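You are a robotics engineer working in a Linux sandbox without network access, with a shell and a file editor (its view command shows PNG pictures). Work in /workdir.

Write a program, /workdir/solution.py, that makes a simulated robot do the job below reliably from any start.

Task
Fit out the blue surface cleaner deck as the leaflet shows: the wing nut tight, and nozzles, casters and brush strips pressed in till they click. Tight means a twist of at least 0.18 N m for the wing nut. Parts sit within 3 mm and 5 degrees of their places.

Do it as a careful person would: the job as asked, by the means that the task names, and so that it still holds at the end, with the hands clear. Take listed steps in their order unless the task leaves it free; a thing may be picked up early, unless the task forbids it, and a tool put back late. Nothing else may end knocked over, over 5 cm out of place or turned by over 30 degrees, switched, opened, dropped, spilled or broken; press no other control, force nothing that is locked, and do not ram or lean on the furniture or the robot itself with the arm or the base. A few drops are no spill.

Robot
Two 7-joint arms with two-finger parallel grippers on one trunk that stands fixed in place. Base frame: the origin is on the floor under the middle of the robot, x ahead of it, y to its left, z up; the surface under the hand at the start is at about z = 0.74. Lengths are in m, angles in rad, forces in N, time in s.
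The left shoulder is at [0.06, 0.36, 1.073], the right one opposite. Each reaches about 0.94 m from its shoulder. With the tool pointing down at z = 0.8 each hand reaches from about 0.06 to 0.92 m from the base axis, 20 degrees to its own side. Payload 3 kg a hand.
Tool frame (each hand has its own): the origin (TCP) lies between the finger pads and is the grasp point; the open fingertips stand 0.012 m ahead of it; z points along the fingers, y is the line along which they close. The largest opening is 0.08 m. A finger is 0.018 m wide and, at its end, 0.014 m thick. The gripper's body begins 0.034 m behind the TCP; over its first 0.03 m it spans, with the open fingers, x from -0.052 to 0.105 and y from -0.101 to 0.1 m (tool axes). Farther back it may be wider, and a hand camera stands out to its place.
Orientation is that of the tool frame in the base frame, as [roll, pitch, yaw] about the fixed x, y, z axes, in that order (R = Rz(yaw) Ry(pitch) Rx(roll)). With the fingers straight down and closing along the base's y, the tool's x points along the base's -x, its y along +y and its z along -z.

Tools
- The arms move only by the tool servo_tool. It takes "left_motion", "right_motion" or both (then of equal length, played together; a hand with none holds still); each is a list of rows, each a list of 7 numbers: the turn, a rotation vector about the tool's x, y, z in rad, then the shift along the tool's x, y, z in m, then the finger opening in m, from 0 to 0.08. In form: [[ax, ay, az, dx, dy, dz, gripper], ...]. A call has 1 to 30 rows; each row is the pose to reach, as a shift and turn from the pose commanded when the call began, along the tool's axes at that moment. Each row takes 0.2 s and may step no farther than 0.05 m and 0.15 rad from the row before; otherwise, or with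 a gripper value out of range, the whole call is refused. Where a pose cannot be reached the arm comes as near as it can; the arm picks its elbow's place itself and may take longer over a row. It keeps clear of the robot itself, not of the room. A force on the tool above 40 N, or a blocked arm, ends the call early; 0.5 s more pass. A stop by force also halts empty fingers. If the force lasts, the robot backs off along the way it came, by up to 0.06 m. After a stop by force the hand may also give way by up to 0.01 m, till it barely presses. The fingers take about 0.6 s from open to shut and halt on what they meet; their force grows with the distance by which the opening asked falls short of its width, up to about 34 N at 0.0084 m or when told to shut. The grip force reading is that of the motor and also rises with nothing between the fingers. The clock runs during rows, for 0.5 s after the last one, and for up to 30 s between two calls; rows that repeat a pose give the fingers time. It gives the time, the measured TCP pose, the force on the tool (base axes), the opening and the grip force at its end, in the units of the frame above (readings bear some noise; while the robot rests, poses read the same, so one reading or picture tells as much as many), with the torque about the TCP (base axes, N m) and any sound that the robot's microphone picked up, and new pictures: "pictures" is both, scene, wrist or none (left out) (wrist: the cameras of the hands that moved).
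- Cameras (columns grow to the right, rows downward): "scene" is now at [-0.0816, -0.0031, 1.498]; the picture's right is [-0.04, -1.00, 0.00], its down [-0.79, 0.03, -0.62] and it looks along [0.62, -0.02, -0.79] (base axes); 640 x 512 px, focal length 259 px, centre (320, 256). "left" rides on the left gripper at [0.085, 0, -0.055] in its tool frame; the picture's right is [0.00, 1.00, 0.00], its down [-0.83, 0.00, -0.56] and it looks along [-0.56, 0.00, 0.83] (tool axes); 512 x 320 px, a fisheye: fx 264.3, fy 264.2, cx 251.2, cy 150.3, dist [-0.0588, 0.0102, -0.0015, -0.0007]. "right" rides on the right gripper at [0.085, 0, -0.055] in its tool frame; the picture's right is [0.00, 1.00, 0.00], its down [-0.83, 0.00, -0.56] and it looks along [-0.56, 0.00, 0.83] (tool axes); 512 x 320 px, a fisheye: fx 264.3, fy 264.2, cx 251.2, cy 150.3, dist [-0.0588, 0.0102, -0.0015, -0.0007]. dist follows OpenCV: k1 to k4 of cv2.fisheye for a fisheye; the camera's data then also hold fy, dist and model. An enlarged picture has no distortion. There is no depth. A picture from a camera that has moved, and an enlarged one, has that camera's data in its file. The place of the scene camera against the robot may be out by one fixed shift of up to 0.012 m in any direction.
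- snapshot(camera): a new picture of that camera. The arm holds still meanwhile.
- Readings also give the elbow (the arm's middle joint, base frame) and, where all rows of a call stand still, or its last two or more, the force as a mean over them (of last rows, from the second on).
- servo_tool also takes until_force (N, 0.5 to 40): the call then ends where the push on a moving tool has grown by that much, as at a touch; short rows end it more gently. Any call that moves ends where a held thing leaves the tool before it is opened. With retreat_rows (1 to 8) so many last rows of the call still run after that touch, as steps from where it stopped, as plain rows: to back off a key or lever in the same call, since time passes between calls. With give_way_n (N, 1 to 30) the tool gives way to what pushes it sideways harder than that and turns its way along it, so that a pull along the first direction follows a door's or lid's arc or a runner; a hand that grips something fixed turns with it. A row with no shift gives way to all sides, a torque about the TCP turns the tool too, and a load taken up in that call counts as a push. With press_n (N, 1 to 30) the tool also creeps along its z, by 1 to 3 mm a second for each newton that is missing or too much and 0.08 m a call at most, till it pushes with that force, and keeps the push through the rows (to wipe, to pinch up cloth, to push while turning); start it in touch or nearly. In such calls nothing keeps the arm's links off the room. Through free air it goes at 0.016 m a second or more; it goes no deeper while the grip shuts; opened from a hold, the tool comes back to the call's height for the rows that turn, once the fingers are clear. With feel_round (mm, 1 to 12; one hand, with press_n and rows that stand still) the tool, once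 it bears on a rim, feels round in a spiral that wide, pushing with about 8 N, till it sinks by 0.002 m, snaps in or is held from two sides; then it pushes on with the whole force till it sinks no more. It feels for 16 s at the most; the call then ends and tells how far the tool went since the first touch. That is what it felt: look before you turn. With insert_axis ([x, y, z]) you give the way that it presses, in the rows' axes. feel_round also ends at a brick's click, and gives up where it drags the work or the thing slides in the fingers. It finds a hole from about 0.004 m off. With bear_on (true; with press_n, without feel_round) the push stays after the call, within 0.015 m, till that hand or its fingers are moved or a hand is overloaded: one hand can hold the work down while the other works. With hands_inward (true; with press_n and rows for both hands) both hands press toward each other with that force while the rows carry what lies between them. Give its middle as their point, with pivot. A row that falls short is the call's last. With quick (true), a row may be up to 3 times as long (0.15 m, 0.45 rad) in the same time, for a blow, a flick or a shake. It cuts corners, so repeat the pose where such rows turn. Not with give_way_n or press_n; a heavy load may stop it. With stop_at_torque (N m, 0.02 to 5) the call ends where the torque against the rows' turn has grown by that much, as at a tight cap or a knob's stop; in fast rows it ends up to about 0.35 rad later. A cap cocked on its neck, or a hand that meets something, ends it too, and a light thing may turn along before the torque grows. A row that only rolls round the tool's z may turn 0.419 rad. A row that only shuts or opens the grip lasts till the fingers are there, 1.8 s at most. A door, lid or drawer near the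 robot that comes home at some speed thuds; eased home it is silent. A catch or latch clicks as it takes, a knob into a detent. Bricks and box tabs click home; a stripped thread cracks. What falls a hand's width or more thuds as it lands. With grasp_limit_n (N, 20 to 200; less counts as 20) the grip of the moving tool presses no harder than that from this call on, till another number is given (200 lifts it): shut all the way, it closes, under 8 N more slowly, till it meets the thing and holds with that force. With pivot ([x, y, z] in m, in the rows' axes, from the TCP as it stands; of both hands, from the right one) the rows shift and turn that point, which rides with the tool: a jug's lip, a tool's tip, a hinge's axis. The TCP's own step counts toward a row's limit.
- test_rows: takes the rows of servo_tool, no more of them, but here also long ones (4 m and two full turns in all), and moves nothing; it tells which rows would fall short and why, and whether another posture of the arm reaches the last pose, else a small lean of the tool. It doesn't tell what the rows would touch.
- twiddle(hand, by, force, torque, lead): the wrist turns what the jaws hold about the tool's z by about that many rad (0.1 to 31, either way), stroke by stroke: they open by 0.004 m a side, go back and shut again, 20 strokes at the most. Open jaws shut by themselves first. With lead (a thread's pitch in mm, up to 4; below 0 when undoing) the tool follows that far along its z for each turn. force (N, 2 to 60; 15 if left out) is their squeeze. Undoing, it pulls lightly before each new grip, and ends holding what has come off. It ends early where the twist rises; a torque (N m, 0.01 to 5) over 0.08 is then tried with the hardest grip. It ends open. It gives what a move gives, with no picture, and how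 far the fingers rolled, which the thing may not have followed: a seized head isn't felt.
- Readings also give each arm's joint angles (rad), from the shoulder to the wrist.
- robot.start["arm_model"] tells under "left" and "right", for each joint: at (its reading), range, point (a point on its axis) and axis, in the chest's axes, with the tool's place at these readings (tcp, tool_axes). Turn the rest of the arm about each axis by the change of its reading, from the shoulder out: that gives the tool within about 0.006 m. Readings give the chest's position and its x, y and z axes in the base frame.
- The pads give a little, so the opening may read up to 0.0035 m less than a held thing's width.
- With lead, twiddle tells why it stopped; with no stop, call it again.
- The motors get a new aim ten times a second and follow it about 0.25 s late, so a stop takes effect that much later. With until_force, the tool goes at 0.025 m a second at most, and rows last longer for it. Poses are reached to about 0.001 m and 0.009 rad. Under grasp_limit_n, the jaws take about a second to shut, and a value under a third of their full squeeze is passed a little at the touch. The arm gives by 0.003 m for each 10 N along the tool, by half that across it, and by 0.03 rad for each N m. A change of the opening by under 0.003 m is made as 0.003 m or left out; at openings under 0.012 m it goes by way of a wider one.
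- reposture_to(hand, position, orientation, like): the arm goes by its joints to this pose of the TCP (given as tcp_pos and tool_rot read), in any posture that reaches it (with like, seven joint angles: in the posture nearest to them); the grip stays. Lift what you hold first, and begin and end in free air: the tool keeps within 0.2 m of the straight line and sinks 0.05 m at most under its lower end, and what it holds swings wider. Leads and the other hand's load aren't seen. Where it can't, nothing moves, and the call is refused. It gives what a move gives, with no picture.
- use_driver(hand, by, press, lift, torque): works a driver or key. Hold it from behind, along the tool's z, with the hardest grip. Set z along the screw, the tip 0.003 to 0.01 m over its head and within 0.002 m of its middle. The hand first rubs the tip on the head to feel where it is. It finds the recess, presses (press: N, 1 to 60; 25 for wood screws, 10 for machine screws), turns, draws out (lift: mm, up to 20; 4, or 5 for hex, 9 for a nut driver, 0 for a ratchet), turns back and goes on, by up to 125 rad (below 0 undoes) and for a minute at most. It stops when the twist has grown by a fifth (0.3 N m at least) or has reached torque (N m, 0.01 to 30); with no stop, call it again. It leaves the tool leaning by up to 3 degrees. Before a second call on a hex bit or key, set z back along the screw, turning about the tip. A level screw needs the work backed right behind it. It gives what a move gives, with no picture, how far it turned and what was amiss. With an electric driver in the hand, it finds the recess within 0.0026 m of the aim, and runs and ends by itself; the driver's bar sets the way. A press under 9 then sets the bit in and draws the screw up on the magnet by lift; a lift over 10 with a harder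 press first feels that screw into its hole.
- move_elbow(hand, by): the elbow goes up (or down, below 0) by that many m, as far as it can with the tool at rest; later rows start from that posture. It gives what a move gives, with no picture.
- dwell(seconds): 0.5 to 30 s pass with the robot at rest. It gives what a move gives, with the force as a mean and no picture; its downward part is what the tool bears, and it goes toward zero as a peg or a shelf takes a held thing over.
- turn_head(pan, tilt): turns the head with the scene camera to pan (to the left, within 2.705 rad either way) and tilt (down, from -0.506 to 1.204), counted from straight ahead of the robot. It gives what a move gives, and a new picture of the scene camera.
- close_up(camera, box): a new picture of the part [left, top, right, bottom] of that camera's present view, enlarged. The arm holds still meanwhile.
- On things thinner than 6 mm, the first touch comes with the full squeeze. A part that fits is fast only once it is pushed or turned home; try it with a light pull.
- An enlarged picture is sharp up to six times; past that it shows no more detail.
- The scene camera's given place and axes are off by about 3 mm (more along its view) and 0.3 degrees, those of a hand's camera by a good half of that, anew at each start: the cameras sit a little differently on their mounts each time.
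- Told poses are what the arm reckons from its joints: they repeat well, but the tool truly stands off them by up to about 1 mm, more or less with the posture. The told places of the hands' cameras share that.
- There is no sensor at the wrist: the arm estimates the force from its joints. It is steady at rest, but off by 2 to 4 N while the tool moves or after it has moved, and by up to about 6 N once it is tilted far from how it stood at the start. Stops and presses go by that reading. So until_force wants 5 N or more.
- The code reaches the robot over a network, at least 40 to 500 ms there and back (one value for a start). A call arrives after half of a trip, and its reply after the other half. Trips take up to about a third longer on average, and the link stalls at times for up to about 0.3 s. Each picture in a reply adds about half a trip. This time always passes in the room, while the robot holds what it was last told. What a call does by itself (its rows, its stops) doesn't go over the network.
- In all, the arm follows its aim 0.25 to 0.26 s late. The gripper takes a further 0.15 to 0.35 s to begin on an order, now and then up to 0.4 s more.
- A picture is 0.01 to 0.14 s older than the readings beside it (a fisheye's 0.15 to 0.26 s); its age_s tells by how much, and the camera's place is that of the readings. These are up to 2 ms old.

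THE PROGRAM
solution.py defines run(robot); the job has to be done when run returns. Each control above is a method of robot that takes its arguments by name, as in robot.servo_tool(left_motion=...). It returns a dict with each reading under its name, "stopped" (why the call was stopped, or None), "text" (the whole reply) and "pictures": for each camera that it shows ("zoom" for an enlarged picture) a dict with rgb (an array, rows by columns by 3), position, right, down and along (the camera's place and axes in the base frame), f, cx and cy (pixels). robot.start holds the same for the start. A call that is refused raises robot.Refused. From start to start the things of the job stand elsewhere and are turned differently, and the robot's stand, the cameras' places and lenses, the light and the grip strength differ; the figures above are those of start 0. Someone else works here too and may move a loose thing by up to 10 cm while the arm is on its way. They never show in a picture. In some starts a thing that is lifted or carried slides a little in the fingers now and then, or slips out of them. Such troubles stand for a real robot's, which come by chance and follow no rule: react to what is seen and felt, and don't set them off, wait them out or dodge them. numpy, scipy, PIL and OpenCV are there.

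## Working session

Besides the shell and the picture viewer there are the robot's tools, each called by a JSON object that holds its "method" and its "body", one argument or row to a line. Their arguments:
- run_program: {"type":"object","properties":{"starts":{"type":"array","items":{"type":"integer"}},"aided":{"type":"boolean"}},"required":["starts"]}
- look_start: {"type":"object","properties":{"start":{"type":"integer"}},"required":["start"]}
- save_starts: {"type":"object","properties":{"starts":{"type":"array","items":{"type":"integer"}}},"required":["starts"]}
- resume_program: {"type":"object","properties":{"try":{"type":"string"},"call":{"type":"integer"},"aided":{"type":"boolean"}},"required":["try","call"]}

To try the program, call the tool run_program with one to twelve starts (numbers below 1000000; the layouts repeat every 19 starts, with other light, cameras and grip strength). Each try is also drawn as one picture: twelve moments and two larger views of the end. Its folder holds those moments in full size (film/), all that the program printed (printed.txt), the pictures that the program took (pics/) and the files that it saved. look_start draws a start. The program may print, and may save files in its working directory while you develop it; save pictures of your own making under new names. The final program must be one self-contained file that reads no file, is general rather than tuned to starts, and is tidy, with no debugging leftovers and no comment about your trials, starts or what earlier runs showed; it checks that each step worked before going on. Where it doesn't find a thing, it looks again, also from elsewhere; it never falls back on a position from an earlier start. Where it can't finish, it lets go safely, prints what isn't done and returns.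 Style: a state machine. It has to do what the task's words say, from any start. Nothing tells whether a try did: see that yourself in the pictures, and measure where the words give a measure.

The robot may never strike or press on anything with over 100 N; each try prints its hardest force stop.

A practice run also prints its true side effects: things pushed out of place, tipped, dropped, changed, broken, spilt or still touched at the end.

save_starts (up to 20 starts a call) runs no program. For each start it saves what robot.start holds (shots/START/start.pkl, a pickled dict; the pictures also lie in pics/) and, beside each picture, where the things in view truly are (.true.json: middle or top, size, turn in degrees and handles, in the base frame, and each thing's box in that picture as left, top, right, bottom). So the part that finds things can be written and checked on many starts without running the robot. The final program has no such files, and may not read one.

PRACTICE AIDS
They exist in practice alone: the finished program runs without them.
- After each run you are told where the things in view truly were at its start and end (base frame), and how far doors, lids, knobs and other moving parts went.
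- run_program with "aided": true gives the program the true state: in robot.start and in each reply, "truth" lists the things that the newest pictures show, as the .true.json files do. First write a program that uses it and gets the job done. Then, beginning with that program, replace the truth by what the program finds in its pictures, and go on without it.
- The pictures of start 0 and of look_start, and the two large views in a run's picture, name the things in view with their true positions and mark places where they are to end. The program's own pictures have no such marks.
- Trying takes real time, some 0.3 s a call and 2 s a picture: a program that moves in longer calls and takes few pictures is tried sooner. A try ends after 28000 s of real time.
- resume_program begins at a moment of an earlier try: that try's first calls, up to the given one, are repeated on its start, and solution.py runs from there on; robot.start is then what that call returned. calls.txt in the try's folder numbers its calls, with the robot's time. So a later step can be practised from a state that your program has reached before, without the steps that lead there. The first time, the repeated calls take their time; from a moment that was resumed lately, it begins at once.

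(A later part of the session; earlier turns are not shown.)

{"method": "resume_program", "body": {
  "try": "018_start3",
  "call": 190
}}

```text
start 3: the program ran to its end; ended at 485 s after 40 calls; force stops 0; side effects: none; picture: runs/021_start3/film.png
truly, at the start (base frame, m): ball bearing middle [0.733, -0.293, 0.744], turned -24.0 degrees; spray bar middle [0.58, -0.495, 0.749], turned 0.0 degrees; wing nut middle [0.453, -0.435, 0.747], turned 105.0 degrees; cleaner nozzle middle [0.475, -0.378, 0.75], turned -148.0 degrees; cleaner nozzle middle [0.502, -0.449, 0.75], turned 41.0 degrees; stem caster middle [0.456, -0.296, 0.753], turned -1.0 degrees; stem caster middle [0.411, -0.316, 0.753], turned 157.0 degrees; stem caster middle [0.381, -0.425, 0.753], turned -135.0 degrees; stem caster middle [0.495, -0.558, 0.753], turned 154.0 degrees; brush strip middle [0.557, 0.061, 0.758], turned -4.0 degrees; brush strip middle [0.544, 0.131, 0.758], turned 1.0 degrees; brush strip middle [0.59, 0.203, 0.758], turned 6.0 degrees; brush strip middle [0.483, 0.307, 0.758], turned -163.0 degrees; parts block middle [0.595, -0.375, 0.751], turned -90.0 degrees; cleaner deck middle [0.565, -0.12, 0.79], turned -90.0 degrees; new piston middle [0.53, 0.415, 0.772], turned -90.0 degrees
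truly, at the end (base frame, m): ball bearing middle [0.566, -0.12, 0.796], turned 60.0 degrees; spray bar middle [0.566, -0.119, 0.81], turned 89.0 degrees; wing nut middle [0.566, -0.12, 0.827], turned 146.0 degrees; cleaner nozzle middle [0.565, -0.212, 0.82], turned 134.0 degrees; cleaner nozzle middle [0.502, -0.449, 0.75], turned 41.0 degrees; stem caster middle [0.456, -0.296, 0.753], turned -1.0 degrees; stem caster middle [0.411, -0.316, 0.753], turned 157.0 degrees; stem caster middle [0.381, -0.425, 0.753], turned -135.0 degrees; stem caster middle [0.683, -0.242, 0.82], turned -90.0 degrees; brush strip middle [0.557, 0.061, 0.758], turned -4.0 degrees; brush strip middle [0.544, 0.131, 0.758], turned 1.0 degrees; brush strip middle [0.566, -0.009, 0.827], turned 0.0 degrees; brush strip middle [0.483, 0.307, 0.758], turned -163.0 degrees; cleaner deck middle [0.566, -0.12, 0.79], turned -90.0 degrees; leaflet middle [0.878, -0.098, 0.873], turned -87.0 degrees; parts block middle [0.595, -0.375, 0.751], turned -90.0 degrees
    reposture_to left {'hand': 'left'} dt 1.6 z 0.9702 F [-0.9, -0.7, -0.4] Tz -0.11 w 0.0077 34.2   []
      dq max 0.35 got-like [-0.0103 -0.0014  0.0121  0.0026 -0.0079 -0.002   0.0033] err (np.float64(0.000600906930592626), np.float64(0.004919448979786181))
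    servo_tool left {} dt 1.4 z 0.8636 F [-0.2, 0.0, -1.1] Tz -0.05 w 0.0077 34.1   []
      hover q-like [-0.0149  0.0021  0.0154 -0.0029 -0.0127  0.0038  0.0064]
  in hand over score 0.52 shift [-0.0534 -0.0971 -0.2409] rot [ 0.2793 -1.1853 -0.0671]
  target 0.29 [ 0.8932  0.2169 -0.2219]
    servo_tool left {} dt 1.9 z 0.8494 F [0.5, 0.5, -1.2] Tz 0.08 w 0.0077 33.9   []
   part over seat [ 0.2738 -0.7889 15.469 ] [ 0.2427 -0.0231  0.0572]
    servo_tool left {'until_force': 7} dt 1.7 z 0.8333 F [-0.2, -1.2, -4.9] Tz 0.06 w 0.0077 34.1 STOP stopped in row 1 (left hand): the force on the tool changed by as much as was asked; the commanded pose now li ['heard: snap']
   part over seat [-0.8017 -0.2377  0.2931] [-0.8456  0.3896  0.1836]
    servo_tool left {'press_n': 10, 'insert_axis': [0.004999979166692709, 0.0035926009533262765, 0.9999810465337445]} dt 1.9 z 0.8332 F [-5.0, 1.8, 8.7] Tz 0.09 w 0.0077 34.0   []
   part over seat [-0.9484 -0.0695  0.4477] [-0.5588  0.5043  0.117 ]
    servo_tool left {'press_n': 15, 'insert_axis': [0.004999979166692709, 0.0035926009533262765, 0.9999810465337445]} dt 1.8 z 0.8332 F [-5.9, 2.1, 12.3] Tz 0.06 w 0.0077 33.9   []
   part over seat [-0.9484 -0.0006  0.4468] [-0.3869  0.5041  0.1177]
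    servo_tool left {'press_n': 20, 'insert_axis': [0.004999979166692709, 0.0035926009533262765, 0.9999810465337445]} dt 1.8 z 0.8332 F [-10.9, 5.8, 21.3] Tz 0.09 w 0.0077 33.8   []
   part over seat [-0.9483  0.0454  0.4463] [-0.2723  0.5039  0.1182]
    servo_tool left {'press_n': 25, 'insert_axis': [0.004999979166692709, 0.0035926009533262765, 0.9999810465337445]} dt 1.9 z 0.8332 F [-11.2, 5.9, 24.2] Tz 0.08 w 0.0077 34.6   []
   part over seat [-0.9709 -0.1072  0.5748] [-0.2725  0.5611  0.1865]
    servo_tool left {'press_n': 30, 'insert_axis': [0.004999979166692709, 0.0035926009533262765, 0.9999810465337445]} dt 1.8 z 0.8331 F [-13.3, 7.6, 29.3] Tz 0.02 w 0.0077 33.6   []
   part over seat [-0.9709 -0.2073  0.4748] [-0.2725  0.5611  0.1865]
    servo_tool left {} dt 2.3 z 0.8332 F [0.3, 0.9, -1.7] Tz 0.05 w 0.0176 0.0   []
    servo_tool left {} dt 1.6 z 0.8774 F [1.0, -0.7, -1.7] Tz -0.15 w 0.0176 0.1   []
  left at 0.47 [-0.1972 -0.6489 -0.7415] [0.7977 0.2702 0.3888]
```

```bash
cd /workdir; cut -c1-200 runs/021_start3/printed.txt | grep -v "dq max\|hover q\|reposture" | head -40
```

```text
[-0.157  0.351  0.497  2.229  1.316  1.363  1.637] [ 0.5416  1.1291  0.3898  0.7197  0.0404  0.9997 -0.9276]
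1 it found no way there; nothing moved
0.9 it found no way there; nothing moved
OK 0.8 [-0.0159  0.0076  0.0317 -0.0025 -0.0355 -0.0024  0.0147]
OK rest
    servo_tool left {} dt 1.4 z 0.8721 F [0.0, 0.4, -1.4] Tz -0.1 w 0.0235 34.3   []
(np.float64(0.0009083009519577701), np.float64(0.004432059236110633)) [ 0.534  1.262  0.415  0.737  0.014  0.864 -0.97 ]
SEAT left tilt 28.598334648621957 x [-0.001   0.878  -0.4786]
  in hand over score 0.75 shift [-0.076   0.0275  0.0831] rot [-0.0515 -0.5735 -0.0097]
  target 0.54 [ 1.9775 -0.1481  0.2956]
    servo_tool left {} dt 2.0 z 0.8553 F [1.4, 0.6, -0.5] Tz -0.02 w 0.0235 34.4   []
   part over seat [ 0.4955  0.4058 22.2603] [-0.0005 -0.3648  0.0115]
    servo_tool left {'until_force': 7} dt 1.9 z 0.8356 F [0.1, 1.6, 0.5] Tz 0.02 w 0.0235 34.0 STOP stopped in row 2 (left hand): the force on the tool changed by as much as was asked; the commanded p
   part over seat [-0.3558  0.7283  2.5648] [0.0496 0.1509 0.0383]
    servo_tool left {'press_n': 10, 'insert_axis': [0.46797677575091534, -0.004942430189543767, 0.8837269429759393]} dt 1.9 z 0.8351 F [-2.5, 4.1, 9.2] Tz 0.06 w 0.0235 33.9   []
   part over seat [-0.2759  0.7279  2.0632] [ 0.0498 -0.0209  0.0957]
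    servo_tool left {'press_n': 15, 'insert_axis': [0.46797677575091534, -0.004942430189543767, 0.8837269429759393]} dt 1.8 z 0.8347 F [-6.1, 4.5, 16.2] Tz 0.05 w 0.0235 33.9   []
   part over seat [-0.2227  0.7275  1.6622] [ 0.05   -0.1355  0.153 ]
    servo_tool left {'press_n': 20, 'insert_axis': [0.46797677575091534, -0.004942430189543767, 0.8837269429759393]} dt 1.8 z 0.8340 F [-16.5, 14.5, 21.0] Tz 0.02 w 0.0235 34.0   ['heard: snap']
   part over seat [-0.6624  0.5816  0.9602] [-0.0505 -0.4794  0.0416]
    servo_tool left {'stop_at_torque': 0.4} dt 1.0 z 0.8339 F [-7.7, 7.6, 3.6] Tz 0.1 w 0.0235 33.6 STOP stopped in row 2 (left hand): the torque grew by the amount asked; the commanded pose is now th
   part over seat [-0.2361  0.5276  0.8598] [ 0.0514 -0.5365  0.2678]
    servo_tool left {} dt 1.7 z 0.8339 F [1.2, 0.6, -0.9] Tz 0.01 w 0.0334 0.0   []
    servo_tool left {} dt 1.6 z 0.8860 F [0.8, -1.3, -2.1] Tz -0.13 w 0.0334 0.1   []
  left at 0.78 [0.0757 0.2153 1.0827] [ 0.0056  0.003  -0.2733]
PICK strip 56 cost 0.00047483413367790565 t 0.597374677658081 0.013663291931152344
   left tilt 0.0 spot [0.128 0.    0.016] x [-0.9945 -0.1045  0.    ] open 0.024
    servo_tool left {} dt 2.4 z 0.9695 F [0.1, 0.2, 0.2] Tz -0.02 w 0.0334 0.0   []
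    servo_tool left {} dt 1.6 z 0.8239 F [0.2, -1.3, -1.6] Tz -0.07 w 0.0334 0.1   []
  fit score 0.55 [0.3947 0.3652 0.1709] [ 0.0358 -0.3308  0.5021]
    servo_tool left {} dt 1.7 z 0.7841 F [-0.7, -0.7, -0.6] Tz 0.0 w 0.0244 0.1   []
    servo_tool left {'until_force': 10} dt 1.7 z 0.7645 F [-1.8, -0.7, 0.7] Tz 0.12 w 0.0244 0.0   []
      at [-0.2063  0.0013 -0.2988]
    servo_tool left {} dt 1.4 z 0.7648 F [-2.0, -1.1, 1.4] Tz 0.06 w 0.0077 33.7   []
    servo_tool left {} dt 1.7 z 0.8238 F [0.4, 0.3, 0.2] Tz 0.01 w 0.0077 33.8   []
  in hand held score 0.87 shift [-0.1057  0.0351 -0.347 ] rot [-0.2078  0.3245 -0.0618]
SEAT left tilt 0.6890983397694911 x [-0.9999  0.001  -0.0119]
    servo_tool left {} dt 2.2 z 0.9698 F [-1.4, -0.4, 0.9] Tz 0.03 w 0.0077 34.0   []
    servo_tool left {} dt 1.4 z 0.8636 F [-0.2, 0.0, -1.1] Tz -0.05 w 0.0077 34.1   []
  in hand over score 0.52 shift [-0.0534 -0.0971 -0.2409] rot [ 0.2793 -1.1853 -0.0671]
```

```bash
cd /workdir; ls; ls dev; wc -l dev/*.py; cat dev/p1_geom.py dev/p2_shapes.py
```

```text
build.py
dev
mont.py
pics
runs
shots
solution.py
start0
v
base0.py
dbg.py
exp0.py
exp1.py
exp1_keep.py
feas.py
lay0.py
layout.py
load.py
meas.py
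p1_geom.py
p2_shapes.py
p3_fit.py
p4_arm.py
p5_rig.py
p6_room.py
p7_plan.py
rect.py
resume3.py
truthworld.py
   48 dev/base0.py
   14 dev/dbg.py
  109 dev/exp0.py
   30 dev/exp1.py
   21 dev/exp1_keep.py
   14 dev/feas.py
    1 dev/lay0.py
   11 dev/layout.py
    3 dev/load.py
   23 dev/meas.py
  233 dev/p1_geom.py
  122 dev/p2_shapes.py
  129 dev/p3_fit.py
  109 dev/p4_arm.py
  104 dev/p5_rig.py
  163 dev/p6_room.py
  198 dev/p7_plan.py
   20 dev/rect.py
   13 dev/resume3.py
   11 dev/truthworld.py
 1376 total
"""Fits out the surface cleaner deck as its leaflet shows.

Order: bearing, spray bar, wing nut, two nozzles, four casters, four brush strips.
Things are found by colour and placed by fitting their shapes to the edges in
enlarged hand camera pictures.  A planner picks grips that clear the bench, and
stands lying parts upright by passing them from one hand to the other.  The job
itself is the state machine in the class Job at the end of the file.

Lengths are in m, except in the drawings of the shapes, which are in mm.
"""
import functools
import itertools

import cv2
import numpy as np
from scipy.spatial import ConvexHull, cKDTree
from scipy.spatial.transform import Rotation

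MM = 0.001
DEG = np.pi / 180
X, Y, Z = np.eye(3)
HANDS = ("right", "left")
OTHER = {"left": "right", "right": "left"}


# ---------------------------------------------------------------- poses

def frame(rot=None, pos=(0, 0, 0)):
    pose = np.eye(4)
    if rot is not None:
        pose[:3, :3] = rot
    pose[:3, 3] = pos
    return pose


def shift(x=0.0, y=0.0, z=0.0):
    return frame(None, (x, y, z))


def turn(axis, angle):
    return frame(cv2.Rodrigues(np.asarray(axis, float) * angle)[0])


def turn_about(point, rotvec):
    rot = cv2.Rodrigues(np.asarray(rotvec, float))[0]
    return frame(rot, point - rot @ point)


def inverse(pose):
    out = np.zeros_like(pose)
    rot = np.swapaxes(pose[..., :3, :3], -1, -2)
    out[..., :3, :3] = rot
    out[..., :3, 3] = -(rot @ pose[..., :3, 3:])[..., 0]
    out[..., 3, 3] = 1
    return out


def carry(pose, points):
    return np.asarray(points) @ pose[:3, :3].T + pose[:3, 3]


def rotvec_of(pose):
    return Rotation.from_matrix(pose[..., :3, :3]).as_rotvec()


def yaw_of(pose):
    return np.arctan2(pose[1, 0], pose[0, 0])


def norm(v):
    return np.linalg.norm(v, axis=-1)


def unit(v):
    v = np.asarray(v, float)
    return v / np.maximum(norm(v), 1e-12)[..., None]


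def heading(angle):
    return np.array([np.cos(angle), np.sin(angle), 0.0])


def angle_between(a, b):
    return np.arccos(np.clip(np.sum(unit(a) * unit(b), axis=-1), -1, 1))


def swing(a, b):
    """The shortest turn that takes direction a to direction b."""
    axis = np.cross(a, b)
    if norm(axis) < 1e-9:
        axis = np.cross(a, X if abs(a[0]) < 0.9 else Y)
    return turn(unit(axis), angle_between(a, b))


def gap_between(a, b):
    """Distance and angle between two poses."""
    return norm(a[:3, 3] - b[:3, 3]), norm(rotvec_of(inverse(a) @ b))


def blend(a, b, share):
    pose = a @ turn(rotvec_of(inverse(a) @ b), share)
    pose[:3, 3] = a[:3, 3] + share * (b[:3, 3] - a[:3, 3])
    return pose


def thin_out(points, spacing):
    """One of the points for each cube of that size."""
    return points[np.unique(np.floor(points / spacing).astype(int), axis=0, return_index=True)[1]]


DOWN = frame(np.diag([-1.0, 1.0, -1.0]))


# ---------------------------------------------------------------- shapes

def lathe(profile, sides=36):
    """Corners of a turned solid about z; the profile lists (radius, z)."""
    angles = (np.arange(sides) + 0.5) * 2 * np.pi / sides
    return np.array([[r * np.cos(a), r * np.sin(a), z] for r, z in profile for a in angles])


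def cuboid(xs, ys, zs):
    return np.array([[x, y, z] for x in xs for y in ys for z in zs], float)


def plate(outline, ys):
    """Corners of a flat solid; the outline lists (x, z)."""
    return np.array([[x, y, z] for x, z in outline for y in ys], float)


def line(start, end, normal, dark=(0, 0, 0)):
    """A straight edge on a face with that normal; dark points to its darker side, where that is known."""
    return [np.array([start, end, normal, dark], float)]


def arc(radius, z, normal=(0, 1), dark=(0, 0), span=(0, 2 * np.pi), pieces=36):
    """An edge round z; normal and dark are given as (outward, upward)."""
    angles = np.linspace(*span, pieces + 1)
    lines = []
    for a, b in zip(angles, angles[1:]):
        axes = np.array([heading((a + b) / 2), Z])
        lines += line(radius * heading(a) + z * Z, radius * heading(b) + z * Z, normal @ axes, dark @ axes)
    return lines


def moved(pose, lines):
    return [np.vstack([carry(pose, rows[:2]), rows[2:] @ pose[:3, :3].T]) for rows in lines]


class Solid:
    """A convex piece of a thing.  Only drawn pieces give edges to fit."""

    def __init__(self, corners, colour="grey", drawn=True, hides=True):
        self.hull = ConvexHull(np.asarray(corners, float) * MM)
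        self.corners = self.hull.points[self.hull.vertices]
        self.planes = np.unique(np.round(self.hull.equations, 7), axis=0)
        self.colour, self.drawn, self.hides = colour, drawn, hides

    def holds(self, points, depth):
        return (points @ self.planes[:, :3].T + self.planes[:, 3]).max(axis=1) < -depth

    def edges(self):
        hull = self.hull
        for i, neighbours in enumerate(hull.neighbors):
            for k, j in enumerate(neighbours):
                a, b = hull.equations[i, :3], hull.equations[j, :3]
                if i < j and a @ b < 0.9999:
                    p, q = hull.points[np.delete(hull.simplices[i], k)]
                    yield p, q, a, b

    def skin(self, spacing):
        points = []
        for a, b, c in self.hull.points[self.hull.simplices]:
            n = int(max(norm(b - a), norm(c - a), norm(c - b)) / spacing) + 1
            i, j = np.nonzero(np.add.outer(np.arange(n + 1), np.arange(n + 1)) <= n)
            points.append(a + np.outer(i / n, b - a) + np.outer(j / n, c - a))
        return np.concatenate(points)

    def blocks(self, points, eye):
        """Which points this solid hides from the eye."""
        height = points @ self.planes[:, :3].T + self.planes[:, 3] + 0.15 * MM
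        climb = (eye @ self.planes[:, :3].T + self.planes[:, 3]) - height
        with np.errstate(divide="ignore", invalid="ignore"):
            crossing = -height / climb
        enter = np.where(climb < 0, crossing, 0).max(axis=1)
        leave = np.where(climb > 0, crossing, 1).min(axis=1)
        return np.maximum(enter, 0) < np.minimum(leave, 1)


class Screen:
    """Solids that hide what lies behind them."""

    def __init__(self, solids):
        self.solids = solids

    def hidden(self, points, eye):
        blocked = np.zeros(len(points), bool)
        for solid in self.solids:
            if solid.hides:
                blocked |= solid.blocks(points, eye)
        return blocked


class Shape(Screen):
    """A rigid thing: convex solids, further lines that show on it, and a cloud of surface points."""

    def __init__(self, solids, lines=(), step=1.0, spacing=2.5, bulk=None):
        super().__init__(solids)
        edges = [(p, q, a, b, np.zeros(3), a @ b < 0.93) for s in solids if s.drawn for p, q, a, b in s.edges()]
        edges += [(p * MM, q * MM, n, n, dark, True) for p, q, n, dark in lines]
        rows = []
        for p, q, a, b, dark, crease in edges:
            count = max(1, round(norm(q - p) / (step * MM)))
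            for share in (np.arange(count) + 0.5) / count:
                rows.append([*(p + share * (q - p)), *unit(q - p), *a, *b, *dark, crease, norm(q - p) / count])
        rows = np.array(rows).reshape(-1, 17)
        for solid in solids:
            if solid.hides:
                rows = rows[~solid.holds(rows[:, :3], 0.2 * MM)]
        self.points, self.along, self.face_a, self.face_b, self.dark = np.split(rows[:, :15], 5, axis=1)
        self.crease, self.weight = rows[:, 15] > 0, rows[:, 16] / (step * MM)
        bulk = bulk or solids
        self.corners = np.concatenate([s.corners for s in bulk])
        self.cloud = thin_out(np.concatenate([s.skin(spacing * MM * 0.7) for s in bulk]), spacing * MM)
        self.centre = (self.corners.min(axis=0) + self.corners.max(axis=0)) / 2
        self.radius = norm(self.corners - self.centre).max()

    def visible(self, eye):
        """Numbers of the edge samples that show from an eye in the shape's own frame."""
        sight = eye - self.points
        a, b = np.sum(sight * self.face_a, axis=1) > 0, np.sum(sight * self.face_b, axis=1) > 0
        shown = np.nonzero((a != b) | (a & self.crease))[0]
        return shown[~self.hidden(self.points[shown], eye)]


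# ---------------------------------------------------------------- the parts, as they sit when fitted (z up)

ALONG_X, ALONG_Y = turn(Y, np.pi / 2), turn(X, np.pi / 2)
STRIP_RADIUS, STRIP_HALF = 128, 43.9 * DEG


def bearing_shape():
    lines = [edge for r in (8.8, 10.3, 13.7) for edge in arc(r, 9) + arc(r, 0, (0, -1))]
    return Shape([Solid(lathe([(15.4, 0), (16, 0.6), (16, 8.4), (15.4, 9)]))], lines)


def bar_shape():
    solids = [Solid(cuboid((-15, 15), (-13, 13), (0, 16))),
              Solid(carry(shift(z=8) @ ALONG_X, lathe([(6, -85), (6, 85)], 24)))]
    lines = []
    for side in (-1, 1):
        solids.append(Solid(lathe([(9.5, 0.5), (9.5, 18)]) + [92 * side, 0, 0], "brass"))
        lines += moved(shift(92 * side), arc(6.1, 18, pieces=24))
        for z, normal in ((16, Z), (0, -Z)):
            lines += line((-6.5, 4.7 * side, z), (6.5, 4.7 * side, z), normal)
            lines += line((6.5 * side, -4.7, z), (6.5 * side, 4.7, z), normal)
    return Shape(solids, lines, step=1.5)


def nut_shape():
    wing = np.array([(6, 1.5), (12.2, 2.5), (20, 13), (19.1, 20), (13.3, 20), (6, 9.6)])
    solids = [Solid(plate(wing * [side, 1], (-2.2, 2.2)), "brass") for side in (-1, 1)]
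    hub = Solid(lathe([(7, 0), (7.5, 0.5), (7.5, 10.5), (7, 11)]), "brass")
    return Shape([hub] + solids, arc(4.2, 11, pieces=18) + arc(4.2, 0, (0, -1), pieces=18), step=0.7, spacing=2)


def nozzle_shape():
    return Shape([Solid(lathe([(10.6, 0), (10.6, 12), (8.4, 14)]), "green"),
                  Solid(lathe([(3.5, -13), (4.5, -12), (4.5, 0.5)], 24)),
                  Solid(lathe([(4.2, 13), (4.2, 14.5)], 24))], step=0.7, spacing=2)


def caster_shape():
    hub = shift(5, 0, 29) @ ALONG_Y
    cheek = [(-10.4, 5), (10.4, 5), (11, 32), (5, 36), (-1, 32)]
    return Shape([Solid(carry(hub, lathe([(15.4, -8), (18, -6), (18, 6), (15.4, 8)], 48)), "red"),
                  Solid(lathe([(12.4, 0), (13, 0.6), (13, 6.1), (12.4, 6.7)])),
                  Solid(lathe([(4, -18), (5, -17), (5, 0.5)], 24)),
                  Solid(plate(cheek, (9.5, 11.7))), Solid(plate(cheek, (-11.7, -9.5)))])


def strip_shape():
    """The origin is the centre of its curve, at the level of its foot; its middle lies on +x."""
    span, inner, outer = (-STRIP_HALF, STRIP_HALF), STRIP_RADIUS - 4, STRIP_RADIUS + 4
    angles = np.linspace(*span, 13)
    solids, lines = [], []
    for radii, zs in (((inner, outer), (0, 18)), ((inner + 1.5, outer - 1.5), (18, 36))):
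        for ends in zip(angles, angles[1:]):
            corners = [r * heading(a) + z * Z for r in radii for a in ends for z in zs]
            solids.append(Solid(corners, "black", drawn=False, hides=False))
    for radius, side in ((inner, -1), (outer, 1)):
        lines += arc(radius, 0.3, (side, 0), (0, 1), span, 60)
    for side in (-1, 1):
        way, normal = heading(side * STRIP_HALF), heading(side * (STRIP_HALF + np.pi / 2))
        lines += line(inner * way + 0.3 * Z, outer * way + 0.3 * Z, normal, Z)
        for radius in (inner, outer):
            lines += line(radius * way + Z, radius * way + 17 * Z, Z)
    return Shape(solids, lines, step=2, spacing=3)


# ---------------------------------------------------------------- the deck and what stands round it

RIM, SOCKET_TOP, SOCKET_RADIUS, DECK_FLOOR = 80, 66, 165, 46
LUGS = [turn(Z, a * DEG) for a in (45, 135, 225, 315)]


def rim_lines():
    return [edge for r in (119.6, 122.3, 133.6, 136.2) for edge in arc(r, RIM, pieces=180)]


def socket_solid(pose):
    return Solid(carry(pose, lathe([(12, 43), (12, SOCKET_TOP)])))


def spindle_solids():
    return [Solid(lathe([(19, DECK_FLOOR), (19, 51), (18, 52)])),
            Solid(lathe([(7.5, 51), (7.5, 59.7), (6.2, 61)])),
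            Solid(np.vstack([cuboid((-6, 6), (-4.2, 4.2), (60, 75.8)), cuboid((-4.8, 4.8), (-3, 3), (77,))])),
            Solid(lathe([(3, 76), (3, 87.6), (2, 89)], 24))]


def deck_shape():
    """The origin is on the bench under the spindle; x is the long side of the spindle's key."""
    lugs = [lug @ shift(SOCKET_RADIUS) for lug in LUGS]
    solids = [socket_solid(lug) for lug in lugs]
    solids.append(Solid(lathe([(136, 42), (136, RIM - 1)], 48), drawn=False))
    lines = rim_lines() + [edge for lug in lugs for edge in moved(lug, arc(6.1, SOCKET_TOP, pieces=18))]
    bulk = solids[:4] + spindle_solids() + [Solid(lathe([(137, 42), (137, DECK_FLOOR)], 72))]
    for a in np.arange(72) * 5 * DEG:
        bulk.append(Solid([r * heading(a + d) + z * Z for r in (118, 137) for d in (0, 5 * DEG) for z in (42, RIM)]))
    for lug in LUGS:
        bulk += [Solid(carry(lug, cuboid(*box))) for box in (((123, 177), (-18, 18), (0, 45)),
                                                            ((0, 180), (-21, 21), (0, 4)),
                                                            ((135, 155), (-3, 3), (45, 63)))]
    return Shape(solids, lines, step=4, spacing=4, bulk=bulk)


BLOCK_HOLES = [(x, y) for x in (-30, 30) for y in (-68, 0, 68)]


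def block_shape():
    holes = [edge for x, y in BLOCK_HOLES for edge in moved(shift(x, y), arc(5.3, 22, dark=(-1, 0), pieces=12))]
    return Shape([Solid(cuboid((-60, 60), (-100, 100), (0, 22)), "wood")], holes, step=4, spacing=4)


def leaflet_shape():
    """The origin is the middle of the panel's foot; it leans back along x."""
    panel = Solid(plate([(0, 2), (3, 0), (152, 263), (149, 265)], (-210, 210)), "white")
    prop = Solid(plate([(0, 0), (190, 0), (95, 160)], (-210, 210)), drawn=False, hides=False)
    return Shape([panel], step=8, spacing=8, bulk=[panel, prop])


SHAPES = {"bearing": bearing_shape(), "bar": bar_shape(), "nut": nut_shape(), "nozzle": nozzle_shape(),
          "caster": caster_shape(), "strip": strip_shape(), "block": block_shape(), "deck": deck_shape(),
          "leaflet": leaflet_shape(), "spindle": Shape(spindle_solids(), step=0.8)}
```

```bash
cd /workdir; cat dev/p3_fit.py dev/p4_arm.py dev/p5_rig.py
```

```text
# ---------------------------------------------------------------- pictures

def camera_pose(picture):
    axes = np.array([picture["right"], picture["down"], picture["along"]], float).T
    return frame(Rotation.from_matrix(axes).as_matrix(), picture["position"])


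class View:
    """A picture without distortion, with its camera's pose and the things that hide parts of it."""

    def __init__(self, picture, pose, screens=()):
        self.rgb = np.asarray(picture["rgb"])
        self.f = picture["f"]
        self.middle = np.array([picture["cx"], picture["cy"]]) - 0.5
        self.size = np.array(self.rgb.shape[1::-1])
        self.pose, self.eye = pose, pose[:3, 3]
        self.screens = list(screens)
        self.slopes, self.masks = {}, None

    def project(self, points):
        local = (np.asarray(points) - self.eye) @ self.pose[:3, :3]
        return self.middle + self.f * local[..., :2] / np.maximum(local[..., 2:], 1e-3)

    def on_level(self, pixels, z):
        """Where the rays through these pixels meet a level plane."""
        flat = (np.asarray(pixels, float) - self.middle) / self.f
        rays = np.concatenate([flat, np.ones_like(flat[..., :1])], axis=-1) @ self.pose[:3, :3].T
        return self.eye + rays * ((z - self.eye[2]) / np.minimum(rays[..., 2:], -1e-3))

    def shows(self, points, border=2):
        pixels = self.project(points)
        shown = np.all((pixels >= border) & (pixels <= self.size - 1 - border), axis=-1)
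        for shape, pose in self.screens:
            back = inverse(pose)
            shown[shown] = ~shape.hidden(carry(back, points[shown]), carry(back, self.eye))
        return shown

    def slope(self, blur):
        """The picture's slopes along its columns and rows, at about that blur."""
        level = int(np.clip(round(2 * np.log2(max(blur, 0.7))), -1, 7))
        if level not in self.slopes:
            sigma = 2 ** (level / 2)
            soft = cv2.GaussianBlur(self.rgb.astype(np.float32), (0, 0), sigma)
            gain = np.hypot(sigma, 1.0) * 2.5 / 8
            self.slopes[level] = [cv2.Sobel(soft, cv2.CV_32F, *d) * gain for d in ((1, 0), (0, 1))]
        return self.slopes[level]


def sample(image, pixels):
    pixels = pixels.astype(np.float32)
    return cv2.remap(image, pixels[..., 0], pixels[..., 1], cv2.INTER_LINEAR, borderMode=cv2.BORDER_REPLICATE)


class Match:
    """The picture's edges next to the edges of a shape at a pose."""

    def __init__(self, shape, pose, view, reach):
        shown = shape.visible(carry(inverse(pose), view.eye))
        self.whole = shape.weight[shown].sum()
        shown = shown[view.shows(carry(pose, shape.points[shown]))]
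        self.view, self.local, self.share = view, shape.points[shown], shape.weight[shown]
        self.scale = view.f / max(norm(carry(pose, shape.centre) - view.eye), 0.02)
        points = carry(pose, self.local)
        pixels = view.project(points)
        along, dark = (view.project(points + way[shown] @ pose[:3, :3].T * 1e-4) - pixels
                       for way in (shape.along, shape.dark))
        along = unit(along)
        self.across = along[:, ::-1] * [1, -1]
        self.span = max(reach * self.scale, 2.0)
        self.edge, self.clear = pixels, np.zeros(len(pixels))
        if len(pixels):
            self.search(pixels, along, np.sign(np.sum(dark * self.across, axis=1)))

    def search(self, pixels, along, dark_side):
        steps = np.linspace(-1, 1, 21) * self.span
        probes = pixels[:, None] + steps[None, :, None] * self.across[:, None]
        dx, dy = (sample(s, probes) for s in self.view.slope(self.span / 7))
        square, aslant = (dx * d[:, 0, None, None] + dy * d[:, 1, None, None] for d in (self.across, along))
        square, aslant = norm(square) * (square.sum(axis=2) * dark_side[:, None] <= 0), norm(aslant)
        rise = square[:, 1:-1]
        peak = (rise >= square[:, :-2]) & (rise > square[:, 2:]) & (rise > 9) & (rise > 1.6 * aslant[:, 1:-1])
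        merit = peak * rise / (rise + 40) * np.exp(-0.5 * (steps[1:-1] / (0.6 * self.span)) ** 2)
        rows, best = np.arange(len(pixels)), merit.argmax(axis=1) + 1
        before, at, after = (square[rows, best + k] for k in (-1, 0, 1))
        between = np.clip(0.5 * (before - after) / np.minimum(before - 2 * at + after, -1e-6), -0.5, 0.5)
        self.edge = pixels + (steps[best] + between * (steps[1] - steps[0]))[:, None] * self.across
        self.clear = (merit.max(axis=1) > 0) * at / (at + 20)

    def misses(self, pose):
        return np.sum((self.edge - self.view.project(carry(pose, self.local))) * self.across, axis=1)

    def equations(self, pose, centre):
        """Normal equations for a small turn about the centre and a shift."""
        points, rot = carry(pose, self.local), self.view.pose[:3, :3]
        local = (points - self.view.eye) @ rot
        depth = local[:, 2:]
        pull = np.hstack([self.across, -np.sum(self.across * local[:, :2], axis=1, keepdims=True) / depth])
        pull = pull * self.view.f / depth @ rot.T
        rows, miss = np.hstack([np.cross(points - centre, pull), pull]), self.misses(pose)
        weight = self.share * self.clear / (1 + (miss / (0.3 * self.span)) ** 2) ** 2 / (0.5 * self.span) ** 2
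        return rows.T @ (rows * weight[:, None]), rows.T @ (miss * weight)


class Fit:
    """A pose fitted to pictures: score is the share of the edges in view that were found, seen the share in view."""

    def __init__(self, shape, guess, views, leeway, reaches, axes=None):
        """leeway: how far the guess may be out, as three turns and three shifts along these axes."""
        basis = np.kron(np.eye(2), np.eye(3) if axes is None else axes[:3, :3])
        stiffness = basis @ np.diag(1 / np.square(leeway)) @ basis.T
        pose, home = guess, carry(guess, shape.centre)
        for reach in reaches:
            matches = [Match(shape, pose, view, reach * MM) for view in views]
            for _ in range(3):
                centre = carry(pose, shape.centre)
                lhs = stiffness.copy()
                rhs = -stiffness @ np.concatenate([rotvec_of(pose @ inverse(guess)), centre - home])
                for match in matches:
                    a, b = match.equations(pose, centre)
                    lhs, rhs = lhs + a, rhs + b
                step = np.linalg.solve(lhs, rhs)
                pose = shift(*step[3:]) @ turn_about(centre, step[:3]) @ pose
        shown = sum(m.share.sum() for m in matches)
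        found = sum((m.share * (m.clear > 0) * (np.abs(m.misses(pose)) < 0.45 * m.span)).sum() for m in matches)
        self.pose, self.matches = pose, matches
        self.score = found / max(shown, 1e-6)
        self.seen = shown / max(sum(m.whole for m in matches), 1e-6)


# ---------------------------------------------------------------- an arm's joints

def spins(axis, angles):
    skew = np.cross(np.eye(3), axis)
    angles = np.asarray(angles)[..., None, None]
    return np.eye(3) + np.sin(angles) * skew + (1 - np.cos(angles)) * (skew @ skew)


def spun(rots, vectors):
    return (rots @ vectors[..., None])[..., 0]


def angle_about(axis, a, b):
    """The turn about the axis that brings a nearest to b."""
    return np.arctan2(np.cross(a, b) @ axis, np.sum(a * b, axis=-1) - (a @ axis) * (b @ axis))


def two_turns(outer, inner, a, b):
    """Both pairs of angles, along a new first axis, that take a to b about two axes at right angles."""
    along_outer, along_inner = b @ outer, a @ inner
    rest = np.sum(b * b, axis=-1) - along_outer ** 2 - along_inner ** 2
    rest = np.sqrt(np.where(rest > 0, rest, np.nan))
    between = (along_outer[..., None] * outer + along_inner[..., None] * inner
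               + np.stack([rest, -rest])[..., None] * np.cross(outer, inner))
    return angle_about(outer, between, b), angle_about(inner, a, between)


class Arm:
    """Kinematics of one arm, in the base frame."""

    MARGIN = 0.12

    def __init__(self, start, hand):
        model = start["arm_model"][hand]
        chest = frame(np.transpose(start["chest axes"]), start["chest position"])
        self.zero, self.range = np.array(model["at"]), np.array(model["range"])
        self.points, self.axes = carry(chest, model["point"]), unit(np.array(model["axis"]) @ chest[:3, :3].T)
        self.tool = chest @ frame(Rotation.from_matrix(np.transpose(model["tool_axes"])).as_matrix(), model["tcp"])
        self.shoulder, self.elbow, self.wrist = self.points[[1, 3, 5]]
        self.points[6] += self.axes[6] * ((self.wrist - self.points[6]) @ self.axes[6])
        self.side = np.sign(self.shoulder[1])

    def motion(self, joint, change):
        pose = np.zeros(np.shape(change) + (4, 4))
        pose[..., :3, :3] = spins(self.axes[joint], change)
        pose[..., :3, 3] = self.points[joint] - pose[..., :3, :3] @ self.points[joint]
        pose[..., 3, 3] = 1
        return pose

    def chain(self, joints):
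        """For postures of any leading shape: a point on each joint's axis, the axes, and the tool's pose."""
        pose, points, axes = np.eye(4), [], []
        for k in range(7):
            pose = pose @ self.motion(k, joints[..., k] - self.zero[k])
            points.append(pose[..., :3, :3] @ self.points[k] + pose[..., :3, 3])
            axes.append(pose[..., :3, :3] @ self.axes[k])
        return np.stack(points, axis=-2), np.stack(axes, axis=-2), pose @ self.tool

    def room(self, joints):
        """The least distance of any joint from its stop; the stretched elbow counts as one."""
        room = np.minimum(joints - self.range[:, 0], self.range[:, 1] - joints).min(axis=-1)
        return np.minimum(room, joints[..., 3] - 0.55)

    def postures(self, pose, count=96):
        """All postures that reach the pose, one family for each of count angles of the last joint."""
        last = np.linspace(*self.range[6], count) - self.zero[6]
        rest = pose @ inverse(self.tool) @ self.motion(6, -last)
        span = norm(rest[:, :3, :3] @ self.wrist + rest[:, :3, 3] - self.shoulder)
        upper, fore = self.shoulder - self.elbow, self.wrist - self.elbow
        cosine = (upper @ upper + fore @ fore - span ** 2) / (2 * norm(upper) * norm(fore))
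        near = np.abs(cosine) < 1
        last, rest = last[near], rest[near]
        bend = angle_about(self.axes[3], fore, upper) % (2 * np.pi) - np.arccos(cosine[near])
        from_elbow = spun(spins(self.axes[3], -bend), upper) - fore
        from_hand = spun(inverse(rest), np.append(self.shoulder, 1))[:, :3] - self.wrist
        roll, tilt = two_turns(self.axes[4], self.axes[5], from_hand, from_elbow)
        lower = spins(self.axes[3], bend) @ spins(self.axes[4], roll) @ spins(self.axes[5], tilt)
        ball = rest[:, :3, :3] @ np.swapaxes(lower, -1, -2)
        aim = ball @ self.axes[2]
        pan, lift = two_turns(self.axes[0], self.axes[1], np.broadcast_to(self.axes[2], aim.shape), aim)
        left = np.swapaxes(spins(self.axes[0], pan) @ spins(self.axes[1], lift), -1, -2) @ ball
        twist = angle_about(self.axes[2], self.axes[1], left @ self.axes[1])
        joints = np.stack(np.broadcast_arrays(pan, lift, twist, bend, roll, tilt, last), axis=-1).reshape(-1, 7)
        joints = joints[np.isfinite(joints).all(axis=1)] + self.zero
        middle = self.range.mean(axis=1)
        joints = (joints - middle + np.pi) % (2 * np.pi) - np.pi + middle
        return joints[self.room(joints) > self.MARGIN]

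    def strain(self, joints):
        """How awkward postures are: near the stops, or with the elbow low or toward the other arm."""
        elbow = self.chain(joints)[0][..., 3, :] - self.shoulder
        room = np.minimum(joints - self.range[:, 0], self.range[:, 1] - joints)
        return (np.sum(np.maximum(0.6 - room, 0) ** 2, axis=-1) * 4 + np.maximum(0.9 - joints[..., 3], 0) ** 2 * 8
                + 0.1 * (joints[..., 2] ** 2 + joints[..., 4] ** 2) + 6 * np.maximum(0.1 - elbow[..., 2], 0)
                + 4 * np.maximum(-0.15 - self.side * elbow[..., 1], 0))

    def track(self, joints, pose):
        """The postures that small joint changes lead to from these, and whether they reach the pose."""
        for _ in range(6):
            points, axes, tool = self.chain(joints)
            miss = np.concatenate([pose[:3, 3] - tool[:, :3, 3], 0.3 * rotvec_of(pose @ inverse(tool))], axis=1)
            if np.all(norm(miss) < 0.5 * MM):
                break
            rates = np.concatenate([np.cross(axes, tool[:, None, :3, 3] - points), 0.3 * axes], axis=2)
            damped = np.swapaxes(rates, 1, 2) @ rates + 1e-4 * np.eye(6)
            joints = joints + np.clip((rates @ np.linalg.solve(damped, miss[..., None]))[..., 0], -0.4, 0.4)
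        return joints, (norm(miss) < 2 * MM) & (self.room(joints) > self.MARGIN)


# ---------------------------------------------------------------- the robot's controls, in terms of poses

OPEN = 0.08


def fisheye_pixel(picture, local):
    """Where a hand camera shows a point that is given in its own axes."""
    off = np.arctan2(norm(local[:2]), local[2])
    bent = off * (1 + sum(k * off ** (2 * n + 2) for n, k in enumerate(picture["dist"])))
    return np.array([picture["cx"], picture["cy"]]) + picture["f"] * bent * unit(local[:2])


def pad_shape():
    """The edges of the open finger pads that face the hand camera."""
    pad = (line((8.9, 9.5, -5.7), (8.9, 9.5, 9), X, -Y) + line((8.9, 2, -6.2), (8.9, 8.5, -6.2), X, -Z)
           + line((-8.9, 2, -6.2), (-8.9, 6.5, -6.2), -Z, X))
    lines = [edge * [1, side, 1] for edge in moved(shift(y=OPEN / MM / 2), pad) for side in (1, -1)]
    return Shape([Solid(cuboid((-9, 9), (-1, 1), (-6, 12)), drawn=False, hides=False)], lines, step=0.5)


class Rig:
    def __init__(self, robot):
        self.robot, self.reading = robot, dict(robot.start)
        self.lenses = robot.start["pictures"]
        self.arms = {hand: Arm(robot.start, hand) for hand in HANDS}
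        self.opening = {hand: OPEN for hand in HANDS}
        self.mount = {hand: inverse(self.tool(hand)) @ camera_pose(self.lenses[hand]) for hand in HANDS}

    def call(self, control, **arguments):
        reply = getattr(self.robot, control)(**arguments)
        self.reading.update(reply)
        return reply

    def tool(self, hand):
        return frame(Rotation.from_euler("xyz", self.reading[hand + "_tool_rot"]).as_matrix(),
                     self.reading[hand + "_tcp_pos"])

    def joints(self, hand):
        return np.array(self.reading[hand + "_joint angles"])

    def width(self, hand):
        return self.reading[hand + "_grip_width"]

    def force(self, hand):
        return np.array(self.reading[hand + "_ft_force"])

    def glide(self, hand, *goals, step=0.04, rest=1, opening=None, **options):
        """Moves the tool along straight lines through these poses; the reply tells of a stop."""
        if opening is not None:
            self.opening[hand] = float(np.clip(opening, 0, OPEN))
        path = [self.tool(hand)]
        for goal in goals:
            start = path[-1]
            distance, angle = gap_between(start, goal)
            count = int(max(distance / step, angle / min(0.13, 8 * step))) + 1
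            path += [blend(start, goal, (k + 1) / count) for k in range(count)]
        path = path[1:] + path[-1:] * rest
        while path:
            steps, path = inverse(self.tool(hand)) @ np.array(path[:30]), path[30:]
            rows = np.column_stack([rotvec_of(steps), steps[:, :3, 3], np.full(len(steps), self.opening[hand])])
            reply = self.call("servo_tool", **{hand + "_motion": rows.tolist()}, **options)
            if reply["stopped"]:
                break
        return reply

    def stay(self, hand, rows=1, opening=None, **options):
        """Rows that stand still: to work the fingers, or to press."""
        if opening is not None:
            self.opening[hand] = float(np.clip(opening, 0, OPEN))
        return self.call("servo_tool", **{hand + "_motion": [[0.0] * 6 + [self.opening[hand]]] * rows}, **options)

    def repose(self, hand, pose, joints):
        return self.call("reposture_to", hand=hand, position=pose[:3, 3].tolist(), like=joints.tolist(),
                         orientation=Rotation.from_matrix(pose[:3, :3]).as_euler("xyz").tolist())

    def enlarge(self, hand, middle, half):
        """An enlarged part of a hand camera's picture."""
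        size = np.array(self.lenses[hand]["rgb"].shape[1::-1])
        half = np.minimum(half, size / 2)
        middle = np.clip(middle, half, size - half)
        box = np.round([*(middle - half), *(middle + half)]).astype(int).tolist()
        return self.call("close_up", camera=hand, box=box)["pictures"]["zoom"]

    def look(self, hand, point, radius):
        """A view of all within that radius of the point."""
        camera, lens = self.tool(hand) @ self.mount[hand], self.lenses[hand]
        local = carry(inverse(camera), point)
        half = max(lens["f"] * np.arctan(radius / norm(local)), 30)
        return View(self.enlarge(hand, fisheye_pixel(lens, local), np.array([half, 0.625 * half])), camera)

    def calibrate(self, hand):
        """Finds how the hand camera truly sits, from where it shows the open finger pads."""
        views = []
        for side in (-1, 1):
            local = carry(inverse(self.mount[hand]), [0, side * (OPEN / 2 + 4 * MM), 0])
            picture = dict(self.enlarge(hand, fisheye_pixel(self.lenses[hand], local), np.array([45, 45])))
            rgb = np.asarray(picture["rgb"], float)
            picture["rgb"] = 3 * np.minimum(rgb, 2.2 * np.percentile(rgb.mean(axis=2), 6) + 15)
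            views.append(View(picture, self.mount[hand]))
        fit = Fit(pad_shape(), np.eye(4), views, [3 * MM] * 6, (7, 4, 2, 1, 0.5))
        self.mount[hand] = inverse(fit.pose) @ self.mount[hand]
        return fit
```

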